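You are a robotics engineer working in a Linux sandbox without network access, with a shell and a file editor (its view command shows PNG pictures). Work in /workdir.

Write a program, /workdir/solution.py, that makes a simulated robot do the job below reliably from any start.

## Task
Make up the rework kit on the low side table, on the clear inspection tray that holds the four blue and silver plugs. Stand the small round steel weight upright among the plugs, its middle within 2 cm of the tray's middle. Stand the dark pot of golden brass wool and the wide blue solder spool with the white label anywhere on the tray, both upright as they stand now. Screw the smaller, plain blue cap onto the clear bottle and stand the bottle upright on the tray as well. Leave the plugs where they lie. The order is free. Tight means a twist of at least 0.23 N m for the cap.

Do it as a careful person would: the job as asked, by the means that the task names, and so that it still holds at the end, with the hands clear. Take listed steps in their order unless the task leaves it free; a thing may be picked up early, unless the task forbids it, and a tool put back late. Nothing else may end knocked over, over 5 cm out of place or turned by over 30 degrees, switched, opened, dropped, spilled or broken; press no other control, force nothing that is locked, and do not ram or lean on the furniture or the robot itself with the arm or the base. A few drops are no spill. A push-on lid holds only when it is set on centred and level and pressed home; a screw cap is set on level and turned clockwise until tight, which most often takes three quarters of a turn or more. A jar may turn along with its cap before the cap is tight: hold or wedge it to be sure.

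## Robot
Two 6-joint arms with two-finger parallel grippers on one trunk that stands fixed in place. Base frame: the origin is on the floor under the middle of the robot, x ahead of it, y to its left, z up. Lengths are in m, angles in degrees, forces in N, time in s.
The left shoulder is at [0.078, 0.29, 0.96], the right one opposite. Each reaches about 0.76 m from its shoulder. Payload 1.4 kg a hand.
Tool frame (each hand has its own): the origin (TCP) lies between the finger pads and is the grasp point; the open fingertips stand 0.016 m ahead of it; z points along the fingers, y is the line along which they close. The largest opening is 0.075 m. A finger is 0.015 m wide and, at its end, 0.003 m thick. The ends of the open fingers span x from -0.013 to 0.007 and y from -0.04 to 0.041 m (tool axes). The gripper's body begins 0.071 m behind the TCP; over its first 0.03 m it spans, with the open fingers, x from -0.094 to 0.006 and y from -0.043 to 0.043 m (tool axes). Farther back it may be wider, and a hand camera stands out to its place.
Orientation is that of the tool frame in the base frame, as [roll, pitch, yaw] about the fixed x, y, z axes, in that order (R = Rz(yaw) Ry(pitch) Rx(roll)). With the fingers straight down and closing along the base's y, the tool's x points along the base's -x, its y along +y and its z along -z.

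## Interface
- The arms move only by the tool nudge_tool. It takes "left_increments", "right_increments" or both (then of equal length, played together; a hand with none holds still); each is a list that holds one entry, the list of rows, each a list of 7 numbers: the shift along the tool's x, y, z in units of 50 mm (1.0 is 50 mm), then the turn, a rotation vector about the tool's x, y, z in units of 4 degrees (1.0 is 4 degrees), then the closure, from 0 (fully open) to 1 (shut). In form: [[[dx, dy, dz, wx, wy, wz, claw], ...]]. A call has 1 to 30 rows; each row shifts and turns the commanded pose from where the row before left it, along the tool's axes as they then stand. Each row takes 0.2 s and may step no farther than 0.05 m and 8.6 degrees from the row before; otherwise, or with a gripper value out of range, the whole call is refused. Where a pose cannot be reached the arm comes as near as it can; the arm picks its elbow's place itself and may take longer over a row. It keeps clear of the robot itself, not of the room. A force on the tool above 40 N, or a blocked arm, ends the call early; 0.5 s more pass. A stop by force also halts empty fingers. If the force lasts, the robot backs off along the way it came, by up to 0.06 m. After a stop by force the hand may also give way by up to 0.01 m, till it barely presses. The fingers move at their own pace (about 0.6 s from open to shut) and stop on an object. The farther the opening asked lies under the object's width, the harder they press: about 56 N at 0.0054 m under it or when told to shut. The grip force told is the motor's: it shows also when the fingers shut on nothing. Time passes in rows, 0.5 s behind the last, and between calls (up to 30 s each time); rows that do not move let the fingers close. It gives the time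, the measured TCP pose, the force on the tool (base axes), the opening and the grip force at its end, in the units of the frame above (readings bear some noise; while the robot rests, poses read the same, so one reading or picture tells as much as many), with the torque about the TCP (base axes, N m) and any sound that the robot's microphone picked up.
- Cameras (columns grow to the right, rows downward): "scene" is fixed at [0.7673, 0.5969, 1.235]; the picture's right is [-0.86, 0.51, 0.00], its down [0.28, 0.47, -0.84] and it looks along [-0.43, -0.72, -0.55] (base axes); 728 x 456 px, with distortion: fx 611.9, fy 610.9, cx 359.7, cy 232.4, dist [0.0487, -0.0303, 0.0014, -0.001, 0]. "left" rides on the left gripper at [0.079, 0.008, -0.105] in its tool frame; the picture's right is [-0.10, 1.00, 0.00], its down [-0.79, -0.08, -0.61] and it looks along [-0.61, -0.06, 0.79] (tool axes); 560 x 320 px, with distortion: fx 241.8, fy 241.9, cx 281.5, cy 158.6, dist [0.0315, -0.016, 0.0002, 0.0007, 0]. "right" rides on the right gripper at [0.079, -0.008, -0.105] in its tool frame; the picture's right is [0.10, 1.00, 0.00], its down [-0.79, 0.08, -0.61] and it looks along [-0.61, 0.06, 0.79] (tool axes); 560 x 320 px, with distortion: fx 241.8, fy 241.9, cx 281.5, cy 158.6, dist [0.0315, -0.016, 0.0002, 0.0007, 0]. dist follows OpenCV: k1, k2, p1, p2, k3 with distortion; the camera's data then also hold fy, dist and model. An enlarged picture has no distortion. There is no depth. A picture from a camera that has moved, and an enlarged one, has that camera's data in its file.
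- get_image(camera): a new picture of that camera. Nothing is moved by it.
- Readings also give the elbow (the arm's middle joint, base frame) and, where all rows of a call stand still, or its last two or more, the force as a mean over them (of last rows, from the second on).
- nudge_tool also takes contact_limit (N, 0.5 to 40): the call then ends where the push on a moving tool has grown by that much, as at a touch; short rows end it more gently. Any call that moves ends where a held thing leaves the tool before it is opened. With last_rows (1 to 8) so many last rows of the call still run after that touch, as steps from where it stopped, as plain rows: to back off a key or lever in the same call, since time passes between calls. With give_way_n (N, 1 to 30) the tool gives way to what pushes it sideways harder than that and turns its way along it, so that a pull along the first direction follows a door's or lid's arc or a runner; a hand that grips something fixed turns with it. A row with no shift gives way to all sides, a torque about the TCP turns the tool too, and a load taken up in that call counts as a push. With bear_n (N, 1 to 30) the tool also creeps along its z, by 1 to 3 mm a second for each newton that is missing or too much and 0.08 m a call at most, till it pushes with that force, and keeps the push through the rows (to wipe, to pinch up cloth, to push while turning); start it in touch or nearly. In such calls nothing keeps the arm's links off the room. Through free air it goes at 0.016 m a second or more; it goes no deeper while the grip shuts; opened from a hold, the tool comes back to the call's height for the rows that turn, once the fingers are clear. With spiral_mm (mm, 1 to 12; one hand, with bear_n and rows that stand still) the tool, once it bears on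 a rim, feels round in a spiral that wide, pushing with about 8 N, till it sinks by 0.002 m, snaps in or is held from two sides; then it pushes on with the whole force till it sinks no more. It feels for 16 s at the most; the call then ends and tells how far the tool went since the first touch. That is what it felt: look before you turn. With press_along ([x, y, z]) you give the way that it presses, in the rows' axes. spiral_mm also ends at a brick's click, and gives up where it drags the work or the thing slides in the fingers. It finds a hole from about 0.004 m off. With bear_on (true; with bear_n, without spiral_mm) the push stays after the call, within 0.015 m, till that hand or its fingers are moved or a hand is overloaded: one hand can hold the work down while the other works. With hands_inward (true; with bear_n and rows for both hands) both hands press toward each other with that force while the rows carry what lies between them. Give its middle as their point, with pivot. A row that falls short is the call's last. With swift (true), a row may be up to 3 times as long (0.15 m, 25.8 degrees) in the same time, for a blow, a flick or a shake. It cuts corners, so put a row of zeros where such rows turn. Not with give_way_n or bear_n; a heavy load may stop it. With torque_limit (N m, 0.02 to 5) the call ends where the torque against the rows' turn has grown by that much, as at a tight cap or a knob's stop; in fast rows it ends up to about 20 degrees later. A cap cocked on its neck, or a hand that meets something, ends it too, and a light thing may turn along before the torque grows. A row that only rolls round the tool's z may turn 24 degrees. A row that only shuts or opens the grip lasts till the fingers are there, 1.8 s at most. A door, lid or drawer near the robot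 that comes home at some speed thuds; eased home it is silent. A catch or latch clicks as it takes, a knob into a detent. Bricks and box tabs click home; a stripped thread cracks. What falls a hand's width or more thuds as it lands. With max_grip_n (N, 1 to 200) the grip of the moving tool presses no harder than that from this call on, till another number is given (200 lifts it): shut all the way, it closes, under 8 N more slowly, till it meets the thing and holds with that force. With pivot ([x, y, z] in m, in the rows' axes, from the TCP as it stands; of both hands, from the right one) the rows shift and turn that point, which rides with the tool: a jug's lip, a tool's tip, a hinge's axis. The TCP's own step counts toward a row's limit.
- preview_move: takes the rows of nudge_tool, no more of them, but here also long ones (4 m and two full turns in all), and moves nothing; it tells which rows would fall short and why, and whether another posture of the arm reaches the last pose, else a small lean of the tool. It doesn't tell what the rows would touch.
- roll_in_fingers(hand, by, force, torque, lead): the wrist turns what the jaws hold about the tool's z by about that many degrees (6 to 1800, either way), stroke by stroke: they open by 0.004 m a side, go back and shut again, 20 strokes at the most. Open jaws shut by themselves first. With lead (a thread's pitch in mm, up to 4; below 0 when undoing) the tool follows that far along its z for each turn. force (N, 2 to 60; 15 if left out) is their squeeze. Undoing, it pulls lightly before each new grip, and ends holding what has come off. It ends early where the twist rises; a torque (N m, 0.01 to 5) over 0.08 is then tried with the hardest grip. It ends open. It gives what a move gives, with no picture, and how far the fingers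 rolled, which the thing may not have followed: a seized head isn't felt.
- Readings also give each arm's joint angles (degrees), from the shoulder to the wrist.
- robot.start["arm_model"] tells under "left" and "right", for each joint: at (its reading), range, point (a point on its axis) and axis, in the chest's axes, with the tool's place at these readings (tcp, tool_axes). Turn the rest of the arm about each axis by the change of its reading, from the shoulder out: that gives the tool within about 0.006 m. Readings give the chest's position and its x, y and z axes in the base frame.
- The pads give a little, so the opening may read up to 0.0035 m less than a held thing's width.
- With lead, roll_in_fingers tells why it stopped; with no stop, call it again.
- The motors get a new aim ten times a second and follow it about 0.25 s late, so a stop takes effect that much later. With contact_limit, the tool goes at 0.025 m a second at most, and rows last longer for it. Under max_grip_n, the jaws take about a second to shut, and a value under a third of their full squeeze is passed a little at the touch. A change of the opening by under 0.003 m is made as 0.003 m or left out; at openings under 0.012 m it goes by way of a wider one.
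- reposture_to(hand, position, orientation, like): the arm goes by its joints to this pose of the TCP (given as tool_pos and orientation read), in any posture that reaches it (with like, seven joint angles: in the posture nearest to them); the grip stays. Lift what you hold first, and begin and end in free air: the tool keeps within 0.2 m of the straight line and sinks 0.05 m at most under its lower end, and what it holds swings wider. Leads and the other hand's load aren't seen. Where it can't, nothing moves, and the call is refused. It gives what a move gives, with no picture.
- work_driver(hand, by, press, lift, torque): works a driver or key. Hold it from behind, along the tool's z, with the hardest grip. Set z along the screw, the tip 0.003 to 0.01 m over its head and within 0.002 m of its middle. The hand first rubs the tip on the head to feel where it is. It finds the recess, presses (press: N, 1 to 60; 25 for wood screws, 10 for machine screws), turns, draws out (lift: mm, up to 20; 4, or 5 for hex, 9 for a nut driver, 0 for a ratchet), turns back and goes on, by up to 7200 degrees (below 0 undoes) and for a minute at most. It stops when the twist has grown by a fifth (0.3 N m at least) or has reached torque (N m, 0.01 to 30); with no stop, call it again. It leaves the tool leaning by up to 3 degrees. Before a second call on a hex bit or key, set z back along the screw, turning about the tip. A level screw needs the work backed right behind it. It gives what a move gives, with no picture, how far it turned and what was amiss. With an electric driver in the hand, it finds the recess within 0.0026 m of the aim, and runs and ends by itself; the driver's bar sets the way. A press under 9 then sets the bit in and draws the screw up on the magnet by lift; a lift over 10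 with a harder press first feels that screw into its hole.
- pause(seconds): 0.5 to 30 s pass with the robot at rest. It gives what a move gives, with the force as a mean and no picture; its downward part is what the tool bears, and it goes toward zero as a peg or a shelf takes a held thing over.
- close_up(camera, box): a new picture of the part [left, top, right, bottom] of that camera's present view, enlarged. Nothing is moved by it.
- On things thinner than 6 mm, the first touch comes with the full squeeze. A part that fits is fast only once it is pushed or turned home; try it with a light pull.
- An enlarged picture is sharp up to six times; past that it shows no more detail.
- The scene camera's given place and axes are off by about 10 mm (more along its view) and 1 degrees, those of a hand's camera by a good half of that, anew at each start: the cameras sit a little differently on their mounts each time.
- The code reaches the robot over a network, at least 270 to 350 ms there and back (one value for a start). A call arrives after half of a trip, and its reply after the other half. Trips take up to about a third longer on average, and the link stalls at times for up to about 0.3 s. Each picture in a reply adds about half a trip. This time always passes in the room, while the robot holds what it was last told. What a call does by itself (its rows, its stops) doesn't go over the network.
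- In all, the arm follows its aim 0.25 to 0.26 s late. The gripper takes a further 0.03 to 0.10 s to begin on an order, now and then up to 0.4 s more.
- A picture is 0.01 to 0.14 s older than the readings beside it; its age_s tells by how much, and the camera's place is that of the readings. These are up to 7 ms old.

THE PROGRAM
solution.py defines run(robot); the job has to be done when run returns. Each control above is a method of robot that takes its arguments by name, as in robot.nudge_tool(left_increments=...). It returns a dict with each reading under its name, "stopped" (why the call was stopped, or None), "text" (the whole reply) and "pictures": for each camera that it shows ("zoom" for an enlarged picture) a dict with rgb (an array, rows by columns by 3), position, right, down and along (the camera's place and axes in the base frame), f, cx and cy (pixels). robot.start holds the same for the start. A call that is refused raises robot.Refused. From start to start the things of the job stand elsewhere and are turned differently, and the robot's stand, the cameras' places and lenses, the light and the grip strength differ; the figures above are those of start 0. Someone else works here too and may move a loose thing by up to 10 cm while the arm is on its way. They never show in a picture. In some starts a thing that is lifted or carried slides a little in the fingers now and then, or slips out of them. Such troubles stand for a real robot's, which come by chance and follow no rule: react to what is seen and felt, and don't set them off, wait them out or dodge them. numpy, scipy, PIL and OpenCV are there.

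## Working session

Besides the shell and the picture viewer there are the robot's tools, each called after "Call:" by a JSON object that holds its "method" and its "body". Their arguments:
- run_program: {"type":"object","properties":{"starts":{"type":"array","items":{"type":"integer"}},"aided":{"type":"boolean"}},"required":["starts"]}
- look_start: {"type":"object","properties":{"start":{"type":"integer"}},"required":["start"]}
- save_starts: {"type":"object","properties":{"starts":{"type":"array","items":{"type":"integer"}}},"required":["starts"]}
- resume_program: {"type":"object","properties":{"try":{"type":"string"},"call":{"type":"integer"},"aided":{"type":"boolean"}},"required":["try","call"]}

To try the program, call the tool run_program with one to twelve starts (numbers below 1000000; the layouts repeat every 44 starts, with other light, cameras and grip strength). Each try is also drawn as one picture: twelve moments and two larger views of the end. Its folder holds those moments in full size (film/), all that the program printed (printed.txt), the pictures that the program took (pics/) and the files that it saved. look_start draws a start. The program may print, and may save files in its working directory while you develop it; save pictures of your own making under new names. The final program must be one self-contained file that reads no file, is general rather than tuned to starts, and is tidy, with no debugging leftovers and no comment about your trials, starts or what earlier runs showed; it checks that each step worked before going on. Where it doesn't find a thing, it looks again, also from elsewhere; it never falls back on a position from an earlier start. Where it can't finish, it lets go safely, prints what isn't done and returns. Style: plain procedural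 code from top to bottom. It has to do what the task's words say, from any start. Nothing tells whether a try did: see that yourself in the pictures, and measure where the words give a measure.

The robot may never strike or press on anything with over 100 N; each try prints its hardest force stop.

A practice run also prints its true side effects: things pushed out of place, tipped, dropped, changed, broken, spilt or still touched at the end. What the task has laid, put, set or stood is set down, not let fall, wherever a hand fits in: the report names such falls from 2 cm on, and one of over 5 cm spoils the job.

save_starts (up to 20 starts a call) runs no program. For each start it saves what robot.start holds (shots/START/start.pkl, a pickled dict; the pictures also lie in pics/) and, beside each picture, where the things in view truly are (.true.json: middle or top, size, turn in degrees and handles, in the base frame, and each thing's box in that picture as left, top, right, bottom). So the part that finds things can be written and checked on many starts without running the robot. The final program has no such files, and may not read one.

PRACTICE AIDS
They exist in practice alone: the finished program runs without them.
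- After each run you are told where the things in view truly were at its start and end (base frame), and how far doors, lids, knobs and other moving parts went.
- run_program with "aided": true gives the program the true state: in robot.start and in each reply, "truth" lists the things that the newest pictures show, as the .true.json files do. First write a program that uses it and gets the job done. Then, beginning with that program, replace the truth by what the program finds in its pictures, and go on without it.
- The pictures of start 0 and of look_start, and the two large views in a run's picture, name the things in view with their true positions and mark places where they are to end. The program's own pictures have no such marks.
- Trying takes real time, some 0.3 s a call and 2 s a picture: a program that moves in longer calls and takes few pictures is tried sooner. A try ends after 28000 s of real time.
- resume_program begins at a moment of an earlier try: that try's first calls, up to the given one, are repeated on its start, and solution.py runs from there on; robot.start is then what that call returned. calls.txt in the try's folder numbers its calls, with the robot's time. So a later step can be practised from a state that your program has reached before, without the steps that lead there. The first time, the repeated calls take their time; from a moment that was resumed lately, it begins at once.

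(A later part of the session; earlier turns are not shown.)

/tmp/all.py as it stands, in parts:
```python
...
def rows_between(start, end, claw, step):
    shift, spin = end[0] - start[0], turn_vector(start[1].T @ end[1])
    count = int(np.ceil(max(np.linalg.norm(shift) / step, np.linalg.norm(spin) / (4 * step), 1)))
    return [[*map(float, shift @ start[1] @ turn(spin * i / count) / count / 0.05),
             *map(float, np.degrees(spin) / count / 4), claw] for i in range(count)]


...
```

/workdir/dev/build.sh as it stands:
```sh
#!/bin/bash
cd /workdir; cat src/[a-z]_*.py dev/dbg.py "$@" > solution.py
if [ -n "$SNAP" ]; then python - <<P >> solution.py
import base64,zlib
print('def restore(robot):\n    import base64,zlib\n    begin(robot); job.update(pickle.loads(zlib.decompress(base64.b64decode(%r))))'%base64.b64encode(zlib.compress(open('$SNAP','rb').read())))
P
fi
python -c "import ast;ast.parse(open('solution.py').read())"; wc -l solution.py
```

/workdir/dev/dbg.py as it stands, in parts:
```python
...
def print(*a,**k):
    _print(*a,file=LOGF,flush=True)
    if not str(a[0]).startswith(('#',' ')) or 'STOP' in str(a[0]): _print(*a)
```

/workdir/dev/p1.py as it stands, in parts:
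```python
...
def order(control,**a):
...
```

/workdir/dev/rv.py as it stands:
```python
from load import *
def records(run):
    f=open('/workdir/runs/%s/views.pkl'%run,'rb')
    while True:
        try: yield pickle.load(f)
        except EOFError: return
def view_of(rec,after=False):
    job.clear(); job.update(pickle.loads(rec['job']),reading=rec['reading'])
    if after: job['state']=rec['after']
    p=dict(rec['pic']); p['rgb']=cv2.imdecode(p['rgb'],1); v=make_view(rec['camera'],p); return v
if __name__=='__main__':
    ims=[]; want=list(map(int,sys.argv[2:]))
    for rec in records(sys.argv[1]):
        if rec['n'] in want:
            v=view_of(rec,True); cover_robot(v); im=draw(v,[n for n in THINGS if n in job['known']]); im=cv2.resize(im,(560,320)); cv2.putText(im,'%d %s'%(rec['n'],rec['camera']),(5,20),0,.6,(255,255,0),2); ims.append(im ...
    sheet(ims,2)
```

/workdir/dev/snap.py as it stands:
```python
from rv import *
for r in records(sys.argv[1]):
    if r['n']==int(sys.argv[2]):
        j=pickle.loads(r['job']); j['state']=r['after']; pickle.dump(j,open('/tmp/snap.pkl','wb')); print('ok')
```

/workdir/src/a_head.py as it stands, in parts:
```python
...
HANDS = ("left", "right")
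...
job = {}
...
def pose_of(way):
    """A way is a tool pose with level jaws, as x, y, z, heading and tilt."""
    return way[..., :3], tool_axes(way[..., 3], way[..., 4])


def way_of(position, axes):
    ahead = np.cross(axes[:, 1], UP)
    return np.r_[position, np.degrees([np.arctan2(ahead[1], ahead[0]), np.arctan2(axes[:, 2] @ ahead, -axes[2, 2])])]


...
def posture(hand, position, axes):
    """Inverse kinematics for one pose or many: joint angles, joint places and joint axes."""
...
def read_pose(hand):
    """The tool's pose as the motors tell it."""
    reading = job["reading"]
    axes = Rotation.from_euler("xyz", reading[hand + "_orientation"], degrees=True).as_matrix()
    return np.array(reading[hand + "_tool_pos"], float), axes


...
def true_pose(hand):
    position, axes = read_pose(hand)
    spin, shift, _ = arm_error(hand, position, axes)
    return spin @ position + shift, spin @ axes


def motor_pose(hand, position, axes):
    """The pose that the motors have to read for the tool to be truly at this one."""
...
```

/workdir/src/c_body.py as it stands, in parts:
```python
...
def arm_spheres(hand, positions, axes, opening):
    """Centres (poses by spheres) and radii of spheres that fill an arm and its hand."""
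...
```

```bash
cd /workdir; grep -v "travel.*True\|turned\|find_lost() -> True 0s" runs/028_start4/log.txt | cut -c1-230 | sed -n '/plan_carry(cap/,$p' | head -70
```

```text
#121-121 plan_carry(cap) -> right [449.  12. 681. -22.   0.] None 0s 
#123-126 review() -> True s:bcpstw l:bcpstw r:bcsw 1s cap[-1 14  0] spo[-6 23  0] pot[ 2 23  0] wei[-5 14  0] bot[ 5 13  0] tra[-3 24  0]
#121-126 come_over(right cap [449.  12. 681. -22.   0.]) -> [23.  0.] 1s 
#126-133 go_in(right cap [  0.   0.  21. -22.   0.]) -> True 0s 
#121-135 take_up(right cap [449.  12. 681. -22.   0.]) -> True 1s 
#136-139 review() -> True s:bcpst l:bpstw r:bcpw 1s cap[ 6 14 -1] spo[-6 23  0] pot[ 2 23  0] wei[-5 14  0] bot[ 5 13  0] tra[-3 25  0]
#152 touch -16.8 0.0 cap est [  7.2   1.8 119.2] true [ -2.  -1. 120.] F [0.7, 0.8, 1.5]
#135-154 seat_cap(right) -> True 3s 
#121-154 do_step(cap) -> True 5s 
#156-159 review() -> True s:Bpstw l:Bpstw r:Bstw 1s spo[-6 23  0] pot[ 1 23  0] wei[-6 14  0] cap[ 5 15  1] tra[-3 25  0]
#165 search pot 3 views reach 0.12 -> 0.24 [661.4 -74.9 664. ] lean 0 0s
#165 search weight 3 views reach 0.12 -> 0.23 [435.3 136.4 660. ] lean 0 0s
#162-165 review() -> True s:Bpst l:B r:Bw 1s spo[-6 23  0] pot[ 1 23  0] wei[-6 14  0] cap[ 6 15  1] tra[-3 25  0]
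#159-165 come_over(left capped bottle [ 439. -123.  743.   -6.   80.]) -> [39.  0.] 1s 
#165-174 go_in(left capped bottle [-4.  0. 82. -6. 80.]) -> False 1s 
#159-176 tighten() -> False 2s 
#159-176 do_step(cap) -> False 3s 
#178-181 review() -> True s:Bpstw l:Bpstw r:Bst 1s spo[-6 24  0] pot[ 1 23  0] wei[-6 15  0] cap[ 5 15  1] tra[-3 25 -1]
#187 search pot 3 views reach 0.12 -> 0.24 [661.3 -74.6 664. ] lean 0 0s
#187 search weight 3 views reach 0.12 -> 0.21 [432.2 133.6 660. ] lean 0 0s
#184-187 review() -> True s:Bpst l:B r:Bst 1s spo[-6 24  0] pot[ 1 23  0] wei[-6 15  0] cap[ 6 15  1] tra[-3 25 -1]
#181-187 come_over(left capped bottle [ 439. -123.  743.   -6.   80.]) -> [39.  0.] 2s 
#187-196 go_in(left capped bottle [-4.  0. 82. -6. 80.]) -> False 0s 
#181-198 tighten() -> False 2s 
#181-198 do_step(cap) -> False 3s 
#200-203 review() -> True s:Bpstw l:Bpstw r:Bst 1s spo[-6 24  0] pot[ 1 24  0] wei[-6 15  0] cap[ 5 15  1] tra[-3 25 -1]
#203-203 plan_carry(weight) -> left [441. 142. 682. -23.  56.] None 0s 
#209 search pot 3 views reach 0.12 -> 0.15 [661.4 -74.5 664. ] lean 0 0s
#206-209 review() -> True s:Bpstw l:Bstw r:Bst 1s spo[-6 24  0] pot[ 1 23  0] wei[-6 15  0] cap[ 5 15  1] tra[-3 25 -1]
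#203-209 come_over(left weight [441. 142. 682. -23.  56.]) -> [22.  0.] 1s 
#209-216 go_in(left weight [  0.   0.  23. -23.  56.]) -> True 0s 
#203-218 take_up(left weight [441. 142. 682. -23.  56.]) -> True 2s 
#219-222 review() -> True s:Bpst l:ptw r:Bst 1s spo[-6 24  0] pot[ 1 23 -1] wei[ 5 20 -2] cap[ 6 15  1] tra[-3 25 -1]
#228 touch 13.5 7.5 weight est [-0.3  0.4 24.4] true [-6.  4. 29.] F [-9.4, 4.7, 3.8]
#232 search spool 3 views reach 0.12 -> 0.20 [653.2 118.4 664. ] lean 0 0s
#232 search pot 3 views reach 0.12 -> -0.09 [658.6 -77.8 664. ] lean 0 0s
#229-232 review() -> True s:Bpt l:tw r:Bstw 1s spo[-6 23  0] pot[ 2 23 -1] wei[ 1 21 -2] cap[ 6 15  1] tra[-3 25 -1]
#241 touch -1.9 8.0 weight est [2.4 0.2 8.9] true [-3.  1. 12.] F [-11.1, 5.9, 4.2]
#218-243 set_down(left weight tray) -> True 4s 
#203-243 do_step(weight) -> True 6s 
#249 search weight 3 views reach 0.12 -> -0.03 [625.2 -51.9 676. ] lean 0 0s
#246-249 review() -> True s:Bpstw l:Bpstw r:Bst 1s spo[-6 23  0] pot[ 2 23 -1] wei[-2 25 -1] cap[ 6 14  1] tra[-2 24 -1]
#255 search spool 3 views reach 0.12 -> 0.33 [653.4 118.3 664. ] lean 0 0s
#255 search pot 3 views reach 0.12 -> 0.23 [661.7 -74.9 664. ] lean 0 0s
#255 search weight 3 views reach 0.12 -> 0.01 [643.1  47.1 684. ] lean 0 0s
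#252-255 review() -> True s:Bpstw l:B r:B 1s spo[-6 23  0] pot[ 2 23 -1] wei[-2 25 -1] cap[ 6 15  1] tra[-2 24 -1]
#249-255 come_over(left capped bottle [ 439. -124.  744.   -6.   80.]) -> [39.  0.] 2s 
#255-264 go_in(left capped bottle [-4.  0. 82. -6. 80.]) -> False 1s 
#249-266 tighten() -> False 3s 
#249-266 do_step(cap) -> False 3s 
#271 search weight 3 views reach 0.12 -> -0.02 [625.  -51.8 676. ] lean 0 0s
#268-271 review() -> True s:Bpstw l:Bpstw r:Bstw 1s spo[-6 23  0] pot[ 2 23 -1] wei[-2 25 -1] cap[ 6 14  1] tra[-2 24 -1]
#277 search pot 3 views reach 0.12 -> 0.24 [661.7 -74.8 664. ] lean 0 0s
#277 search weight 3 views reach 0.12 -> 0.08 [619.   89.2 676. ] lean 0 0s
#274-277 review() -> True s:Bpstw l:B r:Bst 1s spo[-6 23  0] pot[ 2 23 -1] wei[-2 25 -1] cap[ 6 15  1] tra[-2 25 -1]
#271-277 come_over(left capped bottle [ 439. -124.  744.   -6.   80.]) -> [39.  0.] 1s 
#277-286 go_in(left capped bottle [-4.  0. 82. -6. 80.]) -> False 1s 
#271-288 tighten() -> False 2s 
#271-288 do_step(cap) -> False 2s 
#293 search weight 3 views reach 0.12 -> -0.01 [624.9 -51.7 676. ] lean 0 0s
#290-293 review() -> True s:Bpstw l:Bpstw r:Bstw 1s spo[-6 24  0] pot[ 2 23 -1] wei[-2 25 -1] cap[ 6 15  1] tra[-2 25 -1]
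#299 search pot 3 views reach 0.12 -> 0.23 [661.7 -74.6 664. ] lean 0 0s
#299 search weight 3 views reach 0.12 -> 0.15 [618.9  89.4 676. ] lean 0 0s
#296-299 review() -> True s:Bpstw l:B r:Bs 1s spo[-6 24  0] pot[ 2 23 -1] wei[-2 25 -1] cap[ 6 15  1] tra[-2 25 -1]
#293-299 come_over(left capped bottle [ 439. -124.  744.   -6.   80.]) -> [39.  0.] 2s 
#299-308 go_in(left capped bottle [-4.  0. 82. -6. 80.]) -> False 1s 
#293-310 tighten() -> False 2s 
#293-310 do_step(cap) -> False 3s 
#315 search weight 3 views reach 0.12 -> -0.01 [624.9 -51.6 676. ] lean 0 0s
#312-315 review() -> True s:Bpstw l:Bpstw r:Bst 1s spo[-6 24  0] pot[ 2 23 -1] wei[-2 25 -1] cap[ 6 15  1] tra[-3 25 -1]
```

```bash
cd /workdir && grep -v "travel.*True\|turned\|find_lost() -> True 0s" runs/028_start15/log.txt | cut -c1-230 | head -75
```

```text
#0 search tray 1 views reach 0.30 -> 0.19 [ 682. -108.  660.] lean 0 0s
#0 search spool 1 views reach 0.36 -> 0.33 [ 526. -134.  660.] lean 0 1s
#0 search pot 1 views reach 0.36 -> 0.33 [436. -38. 660.] lean 0 1s
#0 search cap 1 views reach 0.36 -> 0.28 [ 430. -110.  660.] lean 0 1s
#4-4 search_machine() -> 0.89 [ 688.1  119.  1175. ] 6s 
#9-9 search_machine() -> 1.24 [ 680.7  109.9 1175. ] 10s 
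#9 search bottle 5 views reach 0.36 -> 1.28 [ 383.4 -207.7  660. ] lean 0 3s
#9 search weight 5 views reach 0.36 -> 0.88 [434.4  23.3 660. ] lean 0 2s
#0-9 survey() -> None 28s cap[-8 -5  0] spo[-9 -7  0] pot[-7 -6  0] wei[-6 -7  0] bot[-8 -5  0] tra[-10  -9   0]
#9-9 plan_carry(weight) -> right [434.  24. 682.  40.  51.] None 0s 
#14 search bottle 3 views reach 0.12 -> 0.38 [ 322.3 -149.1  660. ] lean 0 0s
The bottle has moved.
#11-14 review() -> False s:cpstw l:cptw r:ptw 1s cap[-8 -6  0] spo[-9 -7  0] pot[-7 -7  0] wei[-6 -7  0] bot[-6 -5  0] tra[-10 -10   0]
#9-14 come_over(right weight [434.  24. 682.  40.  51.]) -> None 2s 
#9-14 take_up(right weight [434.  24. 682.  40.  51.]) -> False 2s 
#9-14 do_step(weight) -> False 2s 
#16-19 review() -> True s:bcpstw l:cpstw r:bcstw 1s cap[-8 -6  0] spo[-9 -8  0] pot[-7 -7  0] wei[-6 -8  0] bot[-6 -5  0] tra[-10 -10   0]
#19-19 plan_carry(weight) -> right [433.  23. 682.  40.  51.] None 0s 
#21-24 review() -> True s:bcpst l:bcptw r:tw 1s cap[-8 -6  0] spo[-9 -7  0] pot[-7 -7  0] wei[-6 -8  0] bot[-6 -5  0] tra[-10 -10   0]
#19-24 come_over(right weight [433.  23. 682.  40.  51.]) -> [22.  0.] 1s 
#24-28 go_in(right weight [ 0.  0. 23. 40. 51.]) -> True 0s 
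#19-30 take_up(right weight [433.  23. 682.  40.  51.]) -> True 2s 
#31-34 review() -> True s:bcpstw l:cpstw r:tw 1s cap[-9 -6  0] spo[-10  -8   0] pot[-8 -7  1] wei[-10 -10  -2] bot[-7 -5  0] tra[-11 -10   0]
#44 touch -1.2 7.6 weight est [5.4 2.5 8.8] true [ 5.  1. 10.] F [-7.0, -4.1, 3.1]
#30-46 set_down(right weight tray) -> True 3s 
#19-46 do_step(weight) -> True 5s 
#51 search weight 3 views reach 0.12 -> 0.13 [ 654.2 -127.   673. ] lean 0 0s
#48-51 review() -> True s:bcpst l:bcpstw r:bcstw 1s cap[-9 -6  0] spo[-10  -8   0] pot[-8 -7  1] wei[-11  -9   0] bot[-7 -5  0] tra[-11 -10   0]
#51-51 plan_carry(pot) -> right [399. -48. 683. -44.  56.] None 1s 
#57 search weight 3 views reach 0.12 -> 0.24 [ 557.9 -244.4  676. ] lean 0 0s
#54-57 review() -> True s:bcpst l:cpstw r:bcpst 1s cap[-9 -6  0] spo[-10  -8   0] pot[-8 -7  1] wei[-11  -9   0] bot[-7 -5  0] tra[-11 -10   0]
#51-57 come_over(right pot [399. -48. 683. -44.  56.]) -> [22.  0.] 1s 
#57-65 go_in(right pot [  0.   0.  23. -44.  56.]) -> True 0s 
#51-67 take_up(right pot [399. -48. 683. -44.  56.]) -> True 2s 
#72 search bottle 3 views reach 0.12 -> 0.24 [ 316.9 -151.8  660. ] lean 0 0s
#69-72 review() -> True s:t l:bcpstw r:tw 1s cap[-9 -7  0] spo[-10  -8   0] pot[-13  -9   0] wei[-11 -10  -1] bot[-8 -6  0] tra[-12 -11   0]
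#82 touch -0.2 8.5 pot est [-45.5 -97.6   3.7] true [-45.  -98.    4.5] F [-4.3, -0.6, 4.4]
#67-84 set_down(right pot tray) -> True 3s 
#51-84 do_step(pot) -> True 8s 
#88 search pot 3 views reach 0.12 -> -0.07 [ 604.7 -223.3  664. ] lean 0 0s
#88 search weight 3 views reach 0.12 -> 0.17 [ 653.7 -125.4  673. ] lean 0 0s
#85-88 review() -> True s:bcst l:bcpstw r:bpstw 1s cap[-9 -7  0] spo[-11  -8   0] pot[-13  -9   0] wei[-11 -10  -1] bot[-8 -6  0] tra[-12 -11   0]
#88-88 plan_carry(spool) -> right [ 489. -150.  692.   31.   40.] None 1s 
#93 search pot 3 views reach 0.12 -> -0.13 [ 601.7 -223.5  664. ] lean 0 0s
#93 search weight 3 views reach 0.12 -> 0.11 [ 653.6 -125.6  673. ] lean 0 0s
#93 search bottle 3 views reach 0.12 -> 0.32 [ 316.7 -151.8  660. ] lean 0 0s
#90-93 review() -> True s:bstw l:bcpstw r:cpstw 1s cap[-10  -7   0] spo[-11  -8   0] pot[-13  -9   0] wei[-11 -11  -1] bot[-8 -6  0] tra[-12 -11   0]
#88-93 come_over(right spool [ 489. -150.  692.   31.   40.]) -> [26.  0.] 2s 
#93-100 go_in(right spool [ 0.  0. 32. 31. 40.]) -> True 1s 
#88-102 take_up(right spool [ 489. -150.  692.   31.   40.]) -> True 2s 
#106 search pot 3 views reach 0.12 -> -0.32 [ 608.2 -232.5  664. ] lean 0 0s
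The pot is no longer where it was.
#103-106 review() -> False s:bctw l:bcpst r:stw 1s cap[-9 -7  0] spo[ -9 -12   0] wei[-11 -11  -1] bot[-8 -6  0] tra[-11 -11   0]
#109 search pot 3 views reach 0.36 -> 0.07 [ 926.2 -343.5  660. ] lean 0 2s
#112 search pot 4 views reach 0.36 -> 0.02 [ 914.2 -583.5  660. ] lean 0 3s
#114 search pot 5 views reach 0.36 -> 0.03 [ 602.2 -226.5  664. ] lean 0 3s
#116 search pot 5 views reach 0.36 -> 1.00 [ 596.2 -217.5  664. ] lean 0 12s
#106-116 find_lost() -> True 24s 
#120 search pot 3 views reach 0.12 -> -0.20 [ 607.5 -225.   664. ] lean 0 1s
#117-120 review() -> True s:bctw l:bpstw r:sw 2s cap[-9 -7  0] spo[ -6 -10  -1] pot[-10 -11   0] wei[-11 -11  -1] bot[-8 -6  0] tra[-11 -11   0]
#127 touch 29.0 8.9 spool est [-49.3  98.7  33. ] true [-53.  98.  33.] F [0.3, -0.3, 0.4]
#131 search pot 3 views reach 0.12 -> -0.19 [ 607.7 -225.1  664. ] lean 0 1s
#128-131 review() -> True s:bctw l:bpstw r:sw 2s cap[-9 -7  0] spo[ -8 -11  -1] pot[-10 -11   0] wei[-11 -11  -1] bot[-8 -6  0] tra[-11 -11   0]
#136 touch 25.3 9.1 spool est [-50.8  97.3  29.3] true [-54.  97.  30.] F [-6.3, -2.1, -0.2]
#140 search pot 3 views reach 0.12 -> -0.22 [ 607.8 -225.1  664. ] lean 0 1s
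#137-140 review() -> True s:bctw l:bcpstw r:sw 2s cap[-9 -7  0] spo[ -7 -10  -1] pot[-10 -11   0] wei[-11 -11  -1] bot[-8 -6  0] tra[-11 -11   0]
#145 touch 25.4 8.8 spool est [-48.7  98.6  29.4] true [-53.  98.  30.] F [-5.4, -2.9, -0.5]
#102-147 set_down(right spool tray) -> True 36s 
#88-147 do_step(spool) -> True 40s 
#154 search pot 3 views reach 0.12 -> 0.01 [ 603.8 -224.1  664. ] lean 0 1s
#151-154 review() -> True s:bct l:bcpstw r:bcpstw 1s cap[-9 -7  0] spo[ -8 -10   0] pot[-11 -10   0] wei[-11 -11  -1] bot[-8 -6  0] tra[-11 -11   0]
#154-154 plan_carry(pot) -> right [ 603. -225.  686.   -5.   56.] None 0s 
#159 search pot 3 views reach 0.12 -> -0.25 [ 604.  -224.1  664. ] lean 0 1s
The pot is no longer where it was.
#159 search bottle 3 views reach 0.12 -> 0.24 [ 316.8 -151.6  660. ] lean 0 0s
```

```bash
cd /workdir && grep -v "travel.*True\|turned\|find_lost() -> True 0s\|search \|review\|no longer" runs/028_start15/log.txt | cut -c1-200 | sed -n '/^#154-154/,$p' | head -50; sed -n 120,128p runs/028_start15/calls.txt | cut -c1-400; cat > dev/rr.py <<'P'
from rv import *
want=list(map(int,sys.argv[2:]))
for rec in records(sys.argv[1]):
    if rec['n'] in want:
        r=rec['reading']; job.clear(); job.update(pickle.loads(rec['job']),reading=r)
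        for h in HANDS: print(rec['n'],h,'J',r[h+'_joint angles'],'ik',posture(h,*read_pose(h))[0].round(0),'way',(way_of(*true_pose(h))*[1e3,1e3,1e3,1,1]).round(0),'F',r[h+'_contact_force'],'el',r[h+'_elbow'])
P
cd dev; python rr.py 028_start15 122 131 133; python rr.py 028_start4 165 167 172;  python rv.py 028_start15 129 130 131 133
```

```text
#154-154 plan_carry(pot) -> right [ 603. -225.  686.   -5.   56.] None 0s 
#154-159 come_over(right pot [ 603. -225.  686.   -5.   56.]) -> None 2s 
#154-159 take_up(right pot [ 603. -225.  686.   -5.   56.]) -> False 2s 
#154-159 do_step(pot) -> False 3s 
#163-168 find_lost() -> True 15s 
#168-168 plan_carry(cap) -> right [ 390. -123.  681.   70.    0.] None 0s 
#168-173 come_over(right cap [ 390. -123.  681.   70.    0.]) -> None 2s 
#168-173 take_up(right cap [ 390. -123.  681.   70.    0.]) -> False 2s 
#168-173 do_step(cap) -> False 3s 
#178-183 find_lost() -> True 15s 
#183-183 plan_carry(cap) -> left [ 390. -123.  681. -132.   46.] None 0s 
#183-189 come_over(left cap [ 390. -123.  681. -132.   46.]) -> [23.  0.] 2s 
#189-198 go_in(left cap [   0.    0.   21. -132.   46.]) -> False 1s 
#183-200 take_up(left cap [ 390. -123.  681. -132.   46.]) -> False 3s 
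#183-200 do_step(cap) -> False 4s 
#207-207 plan_carry(pot) -> right [ 603. -224.  686.  -34.   51.] None 3s 
#207-213 come_over(right pot [ 603. -224.  686.  -34.   51.]) -> [22.  0.] 2s 
#213-219 go_in(right pot [  0.   0.  23. -34.  51.]) -> True 1s 
#207-221 take_up(right pot [ 603. -224.  686.  -34.   51.]) -> True 3s 
#234 touch 0.1 7.9 pot est [-48.  -95.4   4.1] true [-49.  -96.    4.5] F [-6.7, -3.6, 4.5]
#221-236 set_down(right pot tray) -> True 3s 
#207-236 do_step(pot) -> True 9s 
#241-241 plan_carry(cap) -> right [ 390. -123.  681.   70.    0.] None 4s 
#241-246 come_over(right cap [ 390. -123.  681.   70.    0.]) -> None 1s 
#241-246 take_up(right cap [ 390. -123.  681.   70.    0.]) -> False 1s 
#241-246 do_step(cap) -> False 6s 
#251-260 find_lost() -> True 9s 
#260-260 plan_carry(cap) -> left [ 390. -123.  681. -132.   46.] None 4s 
#260-265 come_over(left cap [ 390. -123.  681. -132.   46.]) -> None 2s 
#260-265 take_up(left cap [ 390. -123.  681. -132.   46.]) -> False 2s 
#260-265 do_step(cap) -> False 6s 
#271-276 find_lost() -> True 5s 
#276-276 plan_carry(cap) -> left [ 390. -123.  681. -132.   51.] None 5s 
#276-282 come_over(left cap [ 390. -123.  681. -132.   51.]) -> None 2s 
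#276-282 take_up(left cap [ 390. -123.  681. -132.   51.]) -> False 2s 
#276-282 do_step(cap) -> False 7s 
#289-298 find_lost() -> True 7s 
#298-298 plan_carry(cap) -> right [ 390. -123.  681.   70.    0.] None 4s 
#298-304 come_over(right cap [ 390. -123.  681.   70.    0.]) -> [10.  37.5] 1s 
#304-313 go_in(right cap [ 0.  0. 21. 70.  0.]) -> False 0s 
#298-315 take_up(right cap [ 390. -123.  681.   70.    0.]) -> False 2s 
#298-315 do_step(cap) -> False 6s 
The bottle has moved.
#322-322 plan_carry(cap) -> right [ 390. -124.  681.   54.    0.] None 4s 
#322-327 come_over(right cap [ 390. -124.  681.   54.    0.]) -> None 1s 
#322-327 take_up(right cap [ 390. -124.  681.   54.    0.]) -> False 1s 
#322-327 do_step(cap) -> False 5s 
#332-337 find_lost() -> True 4s 
Not done: screwing the cap tight.
Not done: standing the bottle on the tray.
120 256.2 s close_up
121 259.9 s nudge_tool
122 260.2 s close_up
123 261.7 s nudge_tool
124 262.0 s close_up
125 263.4 s nudge_tool
126 264.5 s nudge_tool
127 265.5 s nudge_tool
128 267.3 s nudge_tool
122 left J [47.8, 44.1, 0.0, 101.4, -15.1, 92.6, 0.9] ik [-48.  44. 102. -15.  -3.  -1.] way [ 425. -101.  786.  -46.   49.] F [-3.1, 2.6, 1.3] el [0.197, 0.1493, 1.1501]
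122 right J [25.7, 67.3, 0.0, 65.3, 4.2, 81.7, -5.4] ik [26. 67. 66.  4. -8. -5.] way [600. -28. 725.  35.  41.] F [5.5, 2.6, -2.4] el [0.297, -0.1861, 1.0618]
131 left J [47.8, 44.2, 0.0, 101.4, -15.1, 92.6, 0.9] ik [-48.  44. 102. -15.  -3.  -1.] way [ 425. -101.  786.  -46.   49.] F [-2.5, 2.3, 0.2] el [0.1969, 0.1491, 1.1489]
131 right J [25.6, 65.3, 0.0, 65.9, 6.4, 81.7, -5.7] ik [26. 65. 66.  6. -8. -6.] way [597. -31. 737.  35.  40.] F [3.8, 2.7, -5.4] el [0.2939, -0.1881, 1.07]
133 left J [47.8, 44.2, 0.0, 101.3, -14.8, 92.6, 0.9] ik [-48.  44. 101. -15.  -3.  -1.] way [ 424. -101.  785.  -46.   48.] F [-1.9, 1.8, 0.9] el [0.1969, 0.1491, 1.1489]
133 right J [25.7, 67.6, 0.0, 65.5, 4.2, 81.7, -5.6] ik [26. 68. 66.  4. -8. -6.] way [597. -29. 720.  35.  40.] F [-5.8, -3.0, -0.4] el [0.2979, -0.1851, 1.0601]
165 left J [59.2, 50.1, 0.0, 101.0, -43.1, 139.4, 17.1] ik [-59.  50. 101. -43. -49. -17.] way [463. -99. 824.  -6.  75.] F [-0.6, 2.7, 2.4] el [0.1741, 0.109, 1.1299]
165 right J [26.9, -23.3, 0.0, 141.6, 40.3, 88.0, -1.5] ik [ 27. -23. 142.  40.  -2.  -2.] way [ 247. -193.  902.   30.   24.] F [1.4, 1.1, -0.4] el [-0.0151, -0.3381, 1.2021]
167 left J [59.2, 50.1, 0.0, 100.9, -43.1, 139.4, 17.1] ik [-59.  50. 101. -43. -49. -17.] way [463. -99. 825.  -6.  75.] F [-1.5, 2.2, 1.9] el [0.1741, 0.1089, 1.1291]
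167 right J [26.9, -23.3, 0.0, 141.6, 40.4, 88.0, -1.5] ik [ 27. -23. 142.  41.  -2.  -2.] way [ 246. -193.  902.   30.   24.] F [1.2, 0.5, -0.1] el [-0.0151, -0.3381, 1.2021]
172 left J [59.2, 50.1, 0.0, 100.9, -43.1, 139.4, 17.1] ik [-59.  50. 101. -43. -49. -17.] way [ 463. -100.  825.   -6.   75.] F [-1.4, 3.0, 2.8] el [0.1741, 0.1089, 1.1291]
172 right J [27.0, -23.4, 0.0, 141.6, 40.4, 88.0, -1.5] ik [ 27. -23. 142.  40.  -2.  -2.] way [ 246. -193.  902.   30.   24.] F [1.3, 0.0, 0.3] el [-0.0151, -0.3381, 1.2021]
```

View /tmp/a.png

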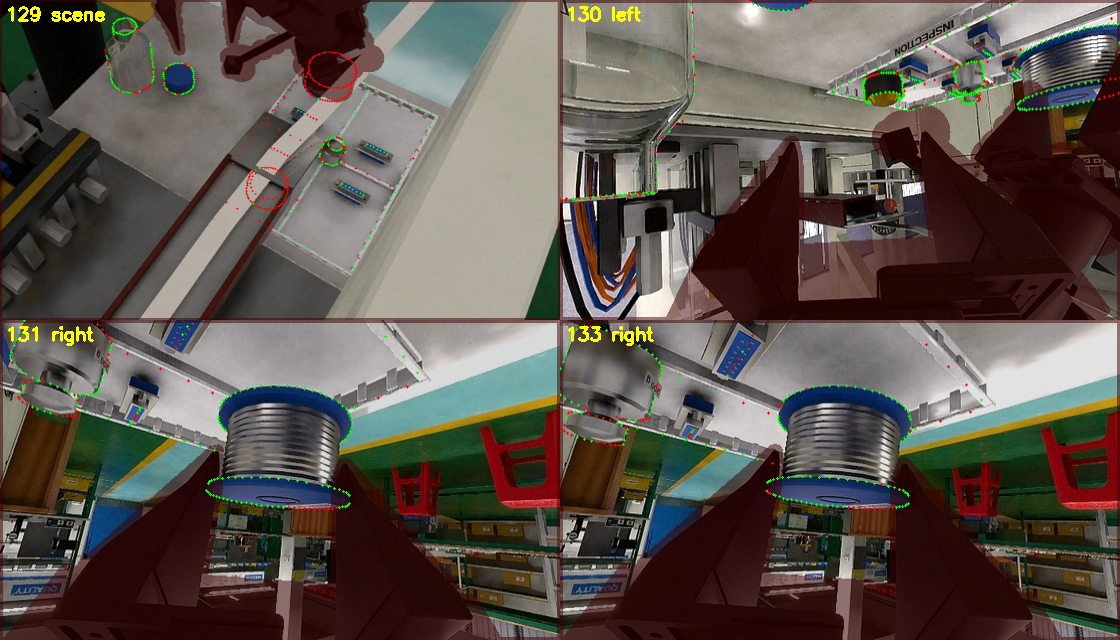

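```bash
cd /workdir/dev && python snap.py 028_start4 165 && cd .. && cat > dev/x11.py <<'P'
def run(robot):
    restore(robot); w=way_of(*true_pose('left'))
    rows=rows_between(read_pose('left'),motor_pose('left',*pose_of(np.array([.439,-.123,.783,-6,80]))),0.,.012)
    print(robot.preview_move(left_increments=[rows])['text'][:900])
    r=order('nudge_tool',left_increments=[rows]); print(r['text'][:1500]); print([k for k in r])
    job['robot'].close_up(camera='scene',box=[0,0,728,456])
P
SNAP=/tmp/snap.pkl dev/build.sh dev/x11.py
```

```text
ok
2044 solution.py
```

Call:
{"method": "resume_program", "body": {"try": "028_start4", "call": 165, "aided": true}}

```text
start 4: the program ran to its end; ended at 300 s after 3 calls; force stops 0; side effects: none; picture: runs/029_start4/film.png
truly, at the start (base frame, m): test weight middle [0.44, 0.131, 0.682], turned -13.0 degrees; parts tray middle [0.71, -0.002, 0.668], turned 90.0 degrees; brass wool pot middle [0.519, 0.144, 0.678], turned -174.0 degrees; solder spool middle [0.544, 0.054, 0.68], turned -146.0 degrees; brine bottle middle [0.428, -0.142, 0.728], turned -48.0 degrees; cap middle [0.45, -0.002, 0.673], turned 90.0 degrees
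truly, at the end (base frame, m): test weight middle [0.447, 0.128, 0.682], turned -13.0 degrees; parts tray middle [0.71, -0.002, 0.668], turned 90.0 degrees; brass wool pot middle [0.66, -0.098, 0.682], turned 133.0 degrees; solder spool middle [0.659, 0.095, 0.684], turned -173.0 degrees; brine bottle middle [0.438, -0.138, 0.728], turned -47.0 degrees; cap middle [0.438, -0.138, 0.793], turned 136.0 degrees; data plug middle [0.655, -0.042, 0.674], turned -180.0 degrees; data plug middle [0.655, 0.038, 0.674], turned -180.0 degrees; data plug middle [0.765, -0.042, 0.674], turned -180.0 degrees; data plug middle [0.765, 0.038, 0.674], turned -180.0 degrees
left hand would fall short: row 1, 2, 3, 4, 5 (row 1: the arm would meet the other arm; short by 0.01 m and 1.0 degrees; no clear posture reaches the last pose from here; it does with the tool turned by [-2.0, -1.0, -15.0] degrees about the base axes)
time: 299.3
left_tool_pos: [0.4494, -0.124, 0.8452]
left_orientation: [-164.2, 78.0, -172.3]
left_contact_force: [-1.4, 3.5, 2.1]
left_moment: [0.05, 0.1, -0.06]
left_grip_width: 0.075
left_grasp_force: 0.1
left_joint angles: [59.2, 50.1, 0.0, 100.9, -43.1, 139.4, 17.1]
left_elbow: [0.174, 0.1089, 1.1292]
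left hand out of reach, approached as far as the arm can: row 1 (row 1: the arm would meet the other arm; short by 0.011 m and 1.0 degrees)
right_tool_pos: [0.2418, -0.2023, 0.8997]
right_orientation: [178.6, 21.4, -151.4]
right_contact_force: [2.4, -0.1, 0.6]
right_moment: [0.02, -0.05, -0.02]
right_grip_width: 0.0746
right_grasp_force: 0.1
right_joint angles: [26.9, -23.3, 0.0, 141.6, 40.4, 88.0, -1.5]
right_elbow: [-0.015, -0.3381, 1.2021]
left joints allow a turn about the tool's z of: [0.0, -100.0]
chest position: [-0.0, -0.0, 0.9601]
chest axes: [[1.0, 0.0, 0.0], [0.0, 1.0, 0.0], [0.0, 0.0, 1.0]]
['stopped', 'text', 'time', 'left_tool_pos', 'left_orientation', 'left_contact_force', 'left_moment', 'left_grip_width', 'left_grasp_force', 'left_joint angles', 'left_elbow', 'left hand out of reach, approached as far as the arm can', 'right_tool_pos', 'right_orientation', 'right_contact_force', 'right_moment', 'right_grip_width', 'right_grasp_force', 'right_joint angles', 'right_elbow', "left joints allow a turn about the tool's z of", 'chest position', 'chest axes', 'truth', 'pictures']
```

```bash
cd /workdir/dev && cat > rr2.py <<'P'
from rv import *
want=list(map(int,sys.argv[2:]))
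for rec in records(sys.argv[1]):
    if rec['n'] in want:
        r=rec['reading']; job.clear(); job.update(pickle.loads(rec['job']),reading=r)
        for f in (true_pose,read_pose):
            S=[arm_spheres(h,f(h)[0][None],f(h)[1][None],r[h+'_grip_width']) for h in HANDS]
            d=np.linalg.norm(S[0][0][0][:,None]-S[1][0][0],axis=2)-S[0][1][:,None]-S[1][1]
            i,j=np.unravel_index(d.argmin(),d.shape); print(rec['n'],f.__name__,'gap %.0f'%(d.min()*1e3),i-92,j-92,S[0][0][0][i],S[1][0][0][j])
        print([k for k in r if 'reach' in k])
P
python rr2.py 028_start4 165 172; python rr2.py 028_start15 122 131 133 189 195 196 304 310 311; python - <<'P'
import sys; sys.path.insert(0,'/workdir/dev')
from rv import *
import glob
for run in ['028_start15','028_start4','028_start16','028_start30']+[p.split('/')[-1] for p in glob.glob('/workdir/runs/023_*')]:
    try:
      for rec in records(run):
        for k,v in rec['reading'].items():
            if 'reach' in k: print(run,rec['n'],k[:5],v)
    except Exception as e: print(run,e)
P
```

```text
165 true_pose gap 25 -2 -37 [ 0.33 -0.1   0.96] [ 0.27 -0.13  0.99]
165 read_pose gap -0 -2 -37 [ 0.31 -0.11  0.97] [ 0.27 -0.13  0.99]
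['left hand out of reach, approached as far as the arm can']
172 true_pose gap 24 -2 -37 [ 0.33 -0.1   0.96] [ 0.26 -0.13  0.99]
172 read_pose gap -0 -2 -37 [ 0.31 -0.11  0.97] [ 0.27 -0.13  0.99]
['left hand out of reach, approached as far as the arm can']
122 true_pose gap 3 -37 -3 [ 0.47 -0.07  0.89] [ 0.52 -0.08  0.91]
122 read_pose gap 0 -37 -3 [ 0.47 -0.07  0.9 ] [ 0.52 -0.08  0.91]
[]
131 true_pose gap 9 -37 -3 [ 0.47 -0.07  0.89] [ 0.52 -0.08  0.92]
131 read_pose gap 6 -37 -3 [ 0.47 -0.07  0.9 ] [ 0.52 -0.08  0.93]
[]
133 true_pose gap 1 -37 -3 [ 0.47 -0.07  0.89] [ 0.52 -0.08  0.9 ]
133 read_pose gap -1 -37 -3 [ 0.47 -0.07  0.9 ] [ 0.52 -0.08  0.91]
['right hand out of reach, approached as far as the arm can']
189 true_pose gap 15 -34 -25 [ 0.44 -0.12  0.85] [ 0.46 -0.14  0.87]
189 read_pose gap 14 -34 -25 [ 0.44 -0.12  0.85] [ 0.47 -0.13  0.87]
[]
196 true_pose gap 18 -34 -25 [ 0.43 -0.12  0.84] [ 0.46 -0.14  0.87]
196 read_pose gap 12 -2 -39 [ 0.51 -0.07  0.88] [ 0.5  -0.13  0.87]
['left hand out of reach, approached as far as the arm can']
304 true_pose gap 2 -72 -65 [ 0.45 -0.14  0.82] [ 0.44 -0.16  0.81]
304 read_pose gap -4 -72 -65 [ 0.45 -0.14  0.83] [ 0.45 -0.16  0.81]
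['right hand out of reach, approached as far as the arm can']
311 true_pose gap 1 -72 -65 [ 0.45 -0.14  0.82] [ 0.44 -0.16  0.81]
311 read_pose gap -5 -72 -65 [ 0.45 -0.14  0.83] [ 0.45 -0.16  0.81]
['right hand out of reach, approached as far as the arm can']
028_start15 7 right row 16 (row 16: the arm would meet the robot's body; short by 0.008 m and 1.0 degrees)
028_start15 8 right row 16 (row 16: the arm would meet the robot's body; short by 0.008 m and 1.0 degrees)
028_start15 9 right row 16 (row 16: the arm would meet the robot's body; short by 0.008 m and 1.0 degrees)
028_start15 112 left  row 3 (row 3: the arm would meet the other arm; short by 0.008 m and 0.0 degrees)
028_start15 114 left  row 10 (row 10: the arm would meet the other arm; short by 0.006 m and 0.0 degrees)
028_start15 116 left  row 13 (row 13: the arm would meet the other arm; short by 0.006 m and 0.0 degrees)
028_start15 124 right row 1 (row 1: the arm would meet the other arm; short by 0.006 m and 0.0 degrees)
028_start15 133 right row 5 (row 5: the arm would meet the other arm; short by 0.005 m and 0.0 degrees)
028_start15 142 right row 5 (row 5: the arm would meet the other arm; short by 0.005 m and 0.0 degrees)
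028_start15 191 left  row 1 (row 1: the arm would meet the other arm; short by 0.007 m and 0.0 degrees)
028_start15 196 left  row 1 (row 1: the arm would meet the other arm; short by 0.007 m and 0.0 degrees)
028_start15 280 left  row 6 (row 6: the arm would meet the other arm; short by 0.004 m and 0.0 degrees)
028_start15 281 left  row 6 (row 6: the arm would meet the other arm; short by 0.004 m and 0.0 degrees)
028_start15 282 left  row 6 (row 6: the arm would meet the other arm; short by 0.004 m and 0.0 degrees)
028_start15 302 right row 1 (row 1: the arm would meet the other arm; short by 0.005 m and 1.0 degrees)
028_start15 303 right row 1 (row 1: the arm would meet the other arm; short by 0.005 m and 1.0 degrees)
028_start15 304 right row 1 (row 1: the arm would meet the other arm; short by 0.005 m and 1.0 degrees)
028_start15 306 right row 1 (row 1: the arm would meet the other arm; short by 0.011 m and 2.0 degrees)
028_start15 311 right row 1 (row 1: the arm would meet the other arm; short by 0.009 m and 1.0 degrees)
028_start4 7 right row 11 (row 11: the arm would meet the robot's body; short by 0.007 m and 2.0 degrees)
028_start4 8 right row 11 (row 11: the arm would meet the robot's body; short by 0.007 m and 2.0 degrees)
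028_start4 9 right row 11 (row 11: the arm would meet the robot's body; short by 0.007 m and 2.0 degrees)
028_start4 84 right row 12 (row 12: the arm would meet the robot's body; short by 0.015 m and 1.0 degrees)
028_start4 85 right row 12 (row 12: the arm would meet the robot's body; short by 0.015 m and 1.0 degrees)
028_start4 86 right row 12 (row 12: the arm would meet the robot's body; short by 0.015 m and 1.0 degrees)
028_start4 163 left  row 8 (row 8: the arm would meet the other arm; short by 0.004 m and 0.0 degrees)
028_start4 164 left  row 8 (row 8: the arm would meet the other arm; short by 0.004 m and 0.0 degrees)
028_start4 165 left  row 8 (row 8: the arm would meet the other arm; short by 0.004 m and 0.0 degrees)
028_start4 167 left  row 1 (row 1: the arm would meet the other arm; short by 0.01 m and 1.0 degrees)
028_start4 172 left  row 1 (row 1: the arm would meet the other arm; short by 0.008 m and 0.0 degrees)
028_start4 185 left  row 12 (row 12: the arm would meet the other arm; short by 0.008 m and 0.0 degrees)
028_start4 186 left  row 12 (row 12: the arm would meet the other arm; short by 0.008 m and 0.0 degrees)
028_start4 187 left  row 12 (row 12: the arm would meet the other arm; short by 0.008 m and 0.0 degrees)
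028_start4 189 left  row 1 (row 1: the arm would meet the other arm; short by 0.012 m and 0.0 degrees)
028_start4 194 left  row 1 (row 1: the arm would meet the other arm; short by 0.007 m and 0.0 degrees)
028_start4 253 left  row 22 (row 22: the arm would meet the other arm; short by 0.004 m and 2.0 degrees)
028_start4 254 left  row 22 (row 22: the arm would meet the other arm; short by 0.004 m and 2.0 degrees)
028_start4 255 left  row 22 (row 22: the arm would meet the other arm; short by 0.004 m and 2.0 degrees)
028_start4 257 left  row 1 (row 1: the arm would meet the other arm; short by 0.007 m and 2.0 degrees)
028_start4 262 left  row 1 (row 1: the arm would meet the other arm; short by 0.008 m and 1.0 degrees)
028_start4 275 left  row 13 (row 13: the arm would meet the other arm; short by 0.004 m and 0.0 degrees)
028_start4 276 left  row 13 (row 13: the arm would meet the other arm; short by 0.004 m and 0.0 degrees)
028_start4 277 left  row 13 (row 13: the arm would meet the other arm; short by 0.004 m and 0.0 degrees)
028_start4 279 left  row 1 (row 1: the arm would meet the other arm; short by 0.012 m and 2.0 degrees)
028_start4 284 left  row 1 (row 1: the arm would meet the other arm; short by 0.008 m and 1.0 degrees)
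028_start4 297 left  row 14 (row 14: the arm would meet the other arm; short by 0.015 m and 1.0 degrees)
028_start4 298 left  row 14 (row 14: the arm would meet the other arm; short by 0.015 m and 1.0 degrees)
028_start4 299 left  row 14 (row 14: the arm would meet the other arm; short by 0.015 m and 1.0 degrees)
028_start4 301 left  row 1 (row 1: the arm would meet the other arm; short by 0.009 m and 1.0 degrees)
028_start4 306 left  row 1 (row 1: the arm would meet the other arm; short by 0.009 m and 0.0 degrees)
028_start4 319 left  row 18 (row 18: the arm would meet the other arm; short by 0.01 m and 2.0 degrees)
028_start4 320 left  row 18 (row 18: the arm would meet the other arm; short by 0.01 m and 2.0 degrees)
028_start4 321 left  row 18 (row 18: the arm would meet the other arm; short by 0.01 m and 2.0 degrees)
028_start4 323 left  row 1 (row 1: the arm would meet the other arm; short by 0.012 m and 2.0 degrees)
028_start4 328 left  row 1 (row 1: the arm would meet the other arm; short by 0.007 m and 1.0 degrees)
028_start4 341 left  row 12 (row 12: the arm would meet the other arm; short by 0.004 m and 2.0 degrees)
028_start4 342 left  row 12 (row 12: the arm would meet the other arm; short by 0.004 m and 2.0 degrees)
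028_start4 343 left  row 12 (row 12: the arm would meet the other arm; short by 0.004 m and 2.0 degrees)
028_start4 345 left  row 1 (row 1: the arm would meet the other arm; short by 0.007 m and 2.0 degrees)
028_start4 350 left  row 1 (row 1: the arm would meet the other arm; short by 0.008 m and 1.0 degrees)
028_start16 7 right row 8 (row 8: the arm would meet the robot's body; short by 0.006 m and 2.0 degrees)
028_start16 8 right row 8 (row 8: the arm would meet the robot's body; short by 0.006 m and 2.0 degrees)
028_start16 9 right row 8 (row 8: the arm would meet the robot's body; short by 0.006 m and 2.0 degrees)
028_start30 7 right row 18 (row 18: the arm would meet the robot's body; short by 0.011 m and 2.0 degrees)
028_start30 8 right row 18 (row 18: the arm would meet the robot's body; short by 0.011 m and 2.0 degrees)
028_start30 9 right row 18 (row 18: the arm would meet the robot's body; short by 0.011 m and 2.0 degrees)
023_start16 7 right row 8 (row 8: the arm would meet the robot's body; short by 0.006 m and 2.0 degrees)
023_start16 8 right row 8 (row 8: the arm would meet the robot's body; short by 0.006 m and 2.0 degrees)
023_start16 9 right row 8 (row 8: the arm would meet the robot's body; short by 0.006 m and 2.0 degrees)
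023_start16 11 right row 1 (row 1: the arm would meet the robot's body; short by 0.014 m and 2.0 degrees)
023_start16 12 right row 1 (row 1: the arm would meet the robot's body; short by 0.014 m and 2.0 degrees)
023_start16 13 right row 1 (row 1: the arm would meet the robot's body; short by 0.014 m and 2.0 degrees)
023_start16 15 right row 1 (row 1: the arm would meet the robot's body; short by 0.015 m and 2.0 degrees)
023_start16 16 right row 1 (row 1: the arm would meet the robot's body; short by 0.015 m and 2.0 degrees)
023_start16 17 right row 1 (row 1: the arm would meet the robot's body; short by 0.015 m and 2.0 degrees)
023_start16 34 right row 1 (row 1: the arm would meet the robot's body; short by 0.011 m and 2.0 degrees)
023_start16 35 right row 1 (row 1: the arm would meet the robot's body; short by 0.011 m and 2.0 degrees)
023_start16 36 right row 1 (row 1: the arm would meet the robot's body; short by 0.011 m and 2.0 degrees)
023_start16 37 right row 1 (row 1: the arm would meet the robot's body; short by 0.011 m and 2.0 degrees)
023_start16 38 right row 1 (row 1: the arm would meet the robot's body; short by 0.011 m and 2.0 degrees)
023_start16 39 right row 1 (row 1: the arm would meet the robot's body; short by 0.011 m and 2.0 degrees)
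023_start19 7 right row 11 (row 11: the arm would meet the robot's body; short by 0.003 m and 1.0 degrees)
023_start19 8 right row 11 (row 11: the arm would meet the robot's body; short by 0.003 m and 1.0 degrees)
023_start19 9 right row 11 (row 11: the arm would meet the robot's body; short by 0.003 m and 1.0 degrees)
023_start19 80 right row 1 (row 1: the arm would meet the robot's body; short by 0.017 m and 2.0 degrees)
023_start19 81 right row 1 (row 1: the arm would meet the robot's body; short by 0.017 m and 2.0 degrees)
023_start19 82 right row 1 (row 1: the arm would meet the robot's body; short by 0.017 m and 2.0 degrees)
023_start19 83 right row 1 (row 1: the arm would meet the robot's body; short by 0.017 m and 2.0 degrees)
023_start19 84 right row 1 (row 1: the arm would meet the robot's body; short by 0.017 m and 2.0 degrees)
023_start19 85 right row 1 (row 1: the arm would meet the robot's body; short by 0.017 m and 2.0 degrees)
023_start19 88 right row 1 (row 1: the arm would meet the robot's body; short by 0.015 m and 2.0 degrees)
023_start19 89 right row 1 (row 1: the arm would meet the robot's body; short by 0.015 m and 2.0 degrees)
023_start19 90 right row 1 (row 1: the arm would meet the robot's body; short by 0.015 m and 2.0 degrees)
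023_start19 91 right row 1 (row 1: the arm would meet the robot's body; short by 0.015 m and 2.0 degrees)
023_start19 92 right row 1 (row 1: the arm would meet the robot's body; short by 0.015 m and 2.0 degrees)
023_start19 93 right row 1 (row 1: the arm would meet the robot's body; short by 0.015 m and 2.0 degrees)
023_start30 7 right row 15 (row 15: the arm would meet the robot's body; short by 0.01 m and 2.0 degrees)
023_start30 8 right row 15 (row 15: the arm would meet the robot's body; short by 0.01 m and 2.0 degrees)
023_start30 9 right row 15 (row 15: the arm would meet the robot's body; short by 0.01 m and 2.0 degrees)
023_start30 108 right row 26 (row 26: the arm would meet the robot's body; short by 0.011 m and 2.0 degrees)
023_start30 109 right row 26 (row 26: the arm would meet the robot's body; short by 0.011 m and 2.0 degrees)
023_start30 110 right row 26 (row 26: the arm would meet the robot's body; short by 0.011 m and 2.0 degrees)
023_start30 323 left  row 15 (row 15: the arm would meet the other arm; short by 0.016 m and 1.0 degrees)
023_start30 324 left  row 15 (row 15: the arm would meet the other arm; short by 0.016 m and 1.0 degrees)
023_start30 325 left  row 15 (row 15: the arm would meet the other arm; short by 0.016 m and 1.0 degrees)
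023_start30 328 left  row 1 (row 1: the arm would meet the other arm; short by 0.017 m and 2.0 degrees)
023_start30 329 left  row 1 (row 1: the arm would meet the other arm; short by 0.017 m and 2.0 degrees)
023_start30 330 left  row 1 (row 1: the arm would meet the other arm; short by 0.017 m and 2.0 degrees)
023_start30 331 left  row 1 (row 1: the arm would meet the other arm; short by 0.017 m and 2.0 degrees)
023_start30 332 left  row 1 (row 1: the arm would meet the other arm; short by 0.017 m and 2.0 degrees)
023_start30 333 left  row 1 (row 1: the arm would meet the other arm; short by 0.017 m and 2.0 degrees)
023_start30 343 right row 1 (row 1: the arm would meet the robot's body; short by 0.007 m and 5.0 degrees)
023_start30 352 left  row 2 (row 2: the arm would meet the other arm; short by 0.017 m and 0.0 degrees)
023_start32 7 right row 2 (row 2: the arm would meet the robot's body; short by 0.004 m and 2.0 degrees)
023_start32 8 right row 2 (row 2: the arm would meet the robot's body; short by 0.004 m and 2.0 degrees)
023_start32 9 right row 2 (row 2: the arm would meet the robot's body; short by 0.004 m and 2.0 degrees)
```

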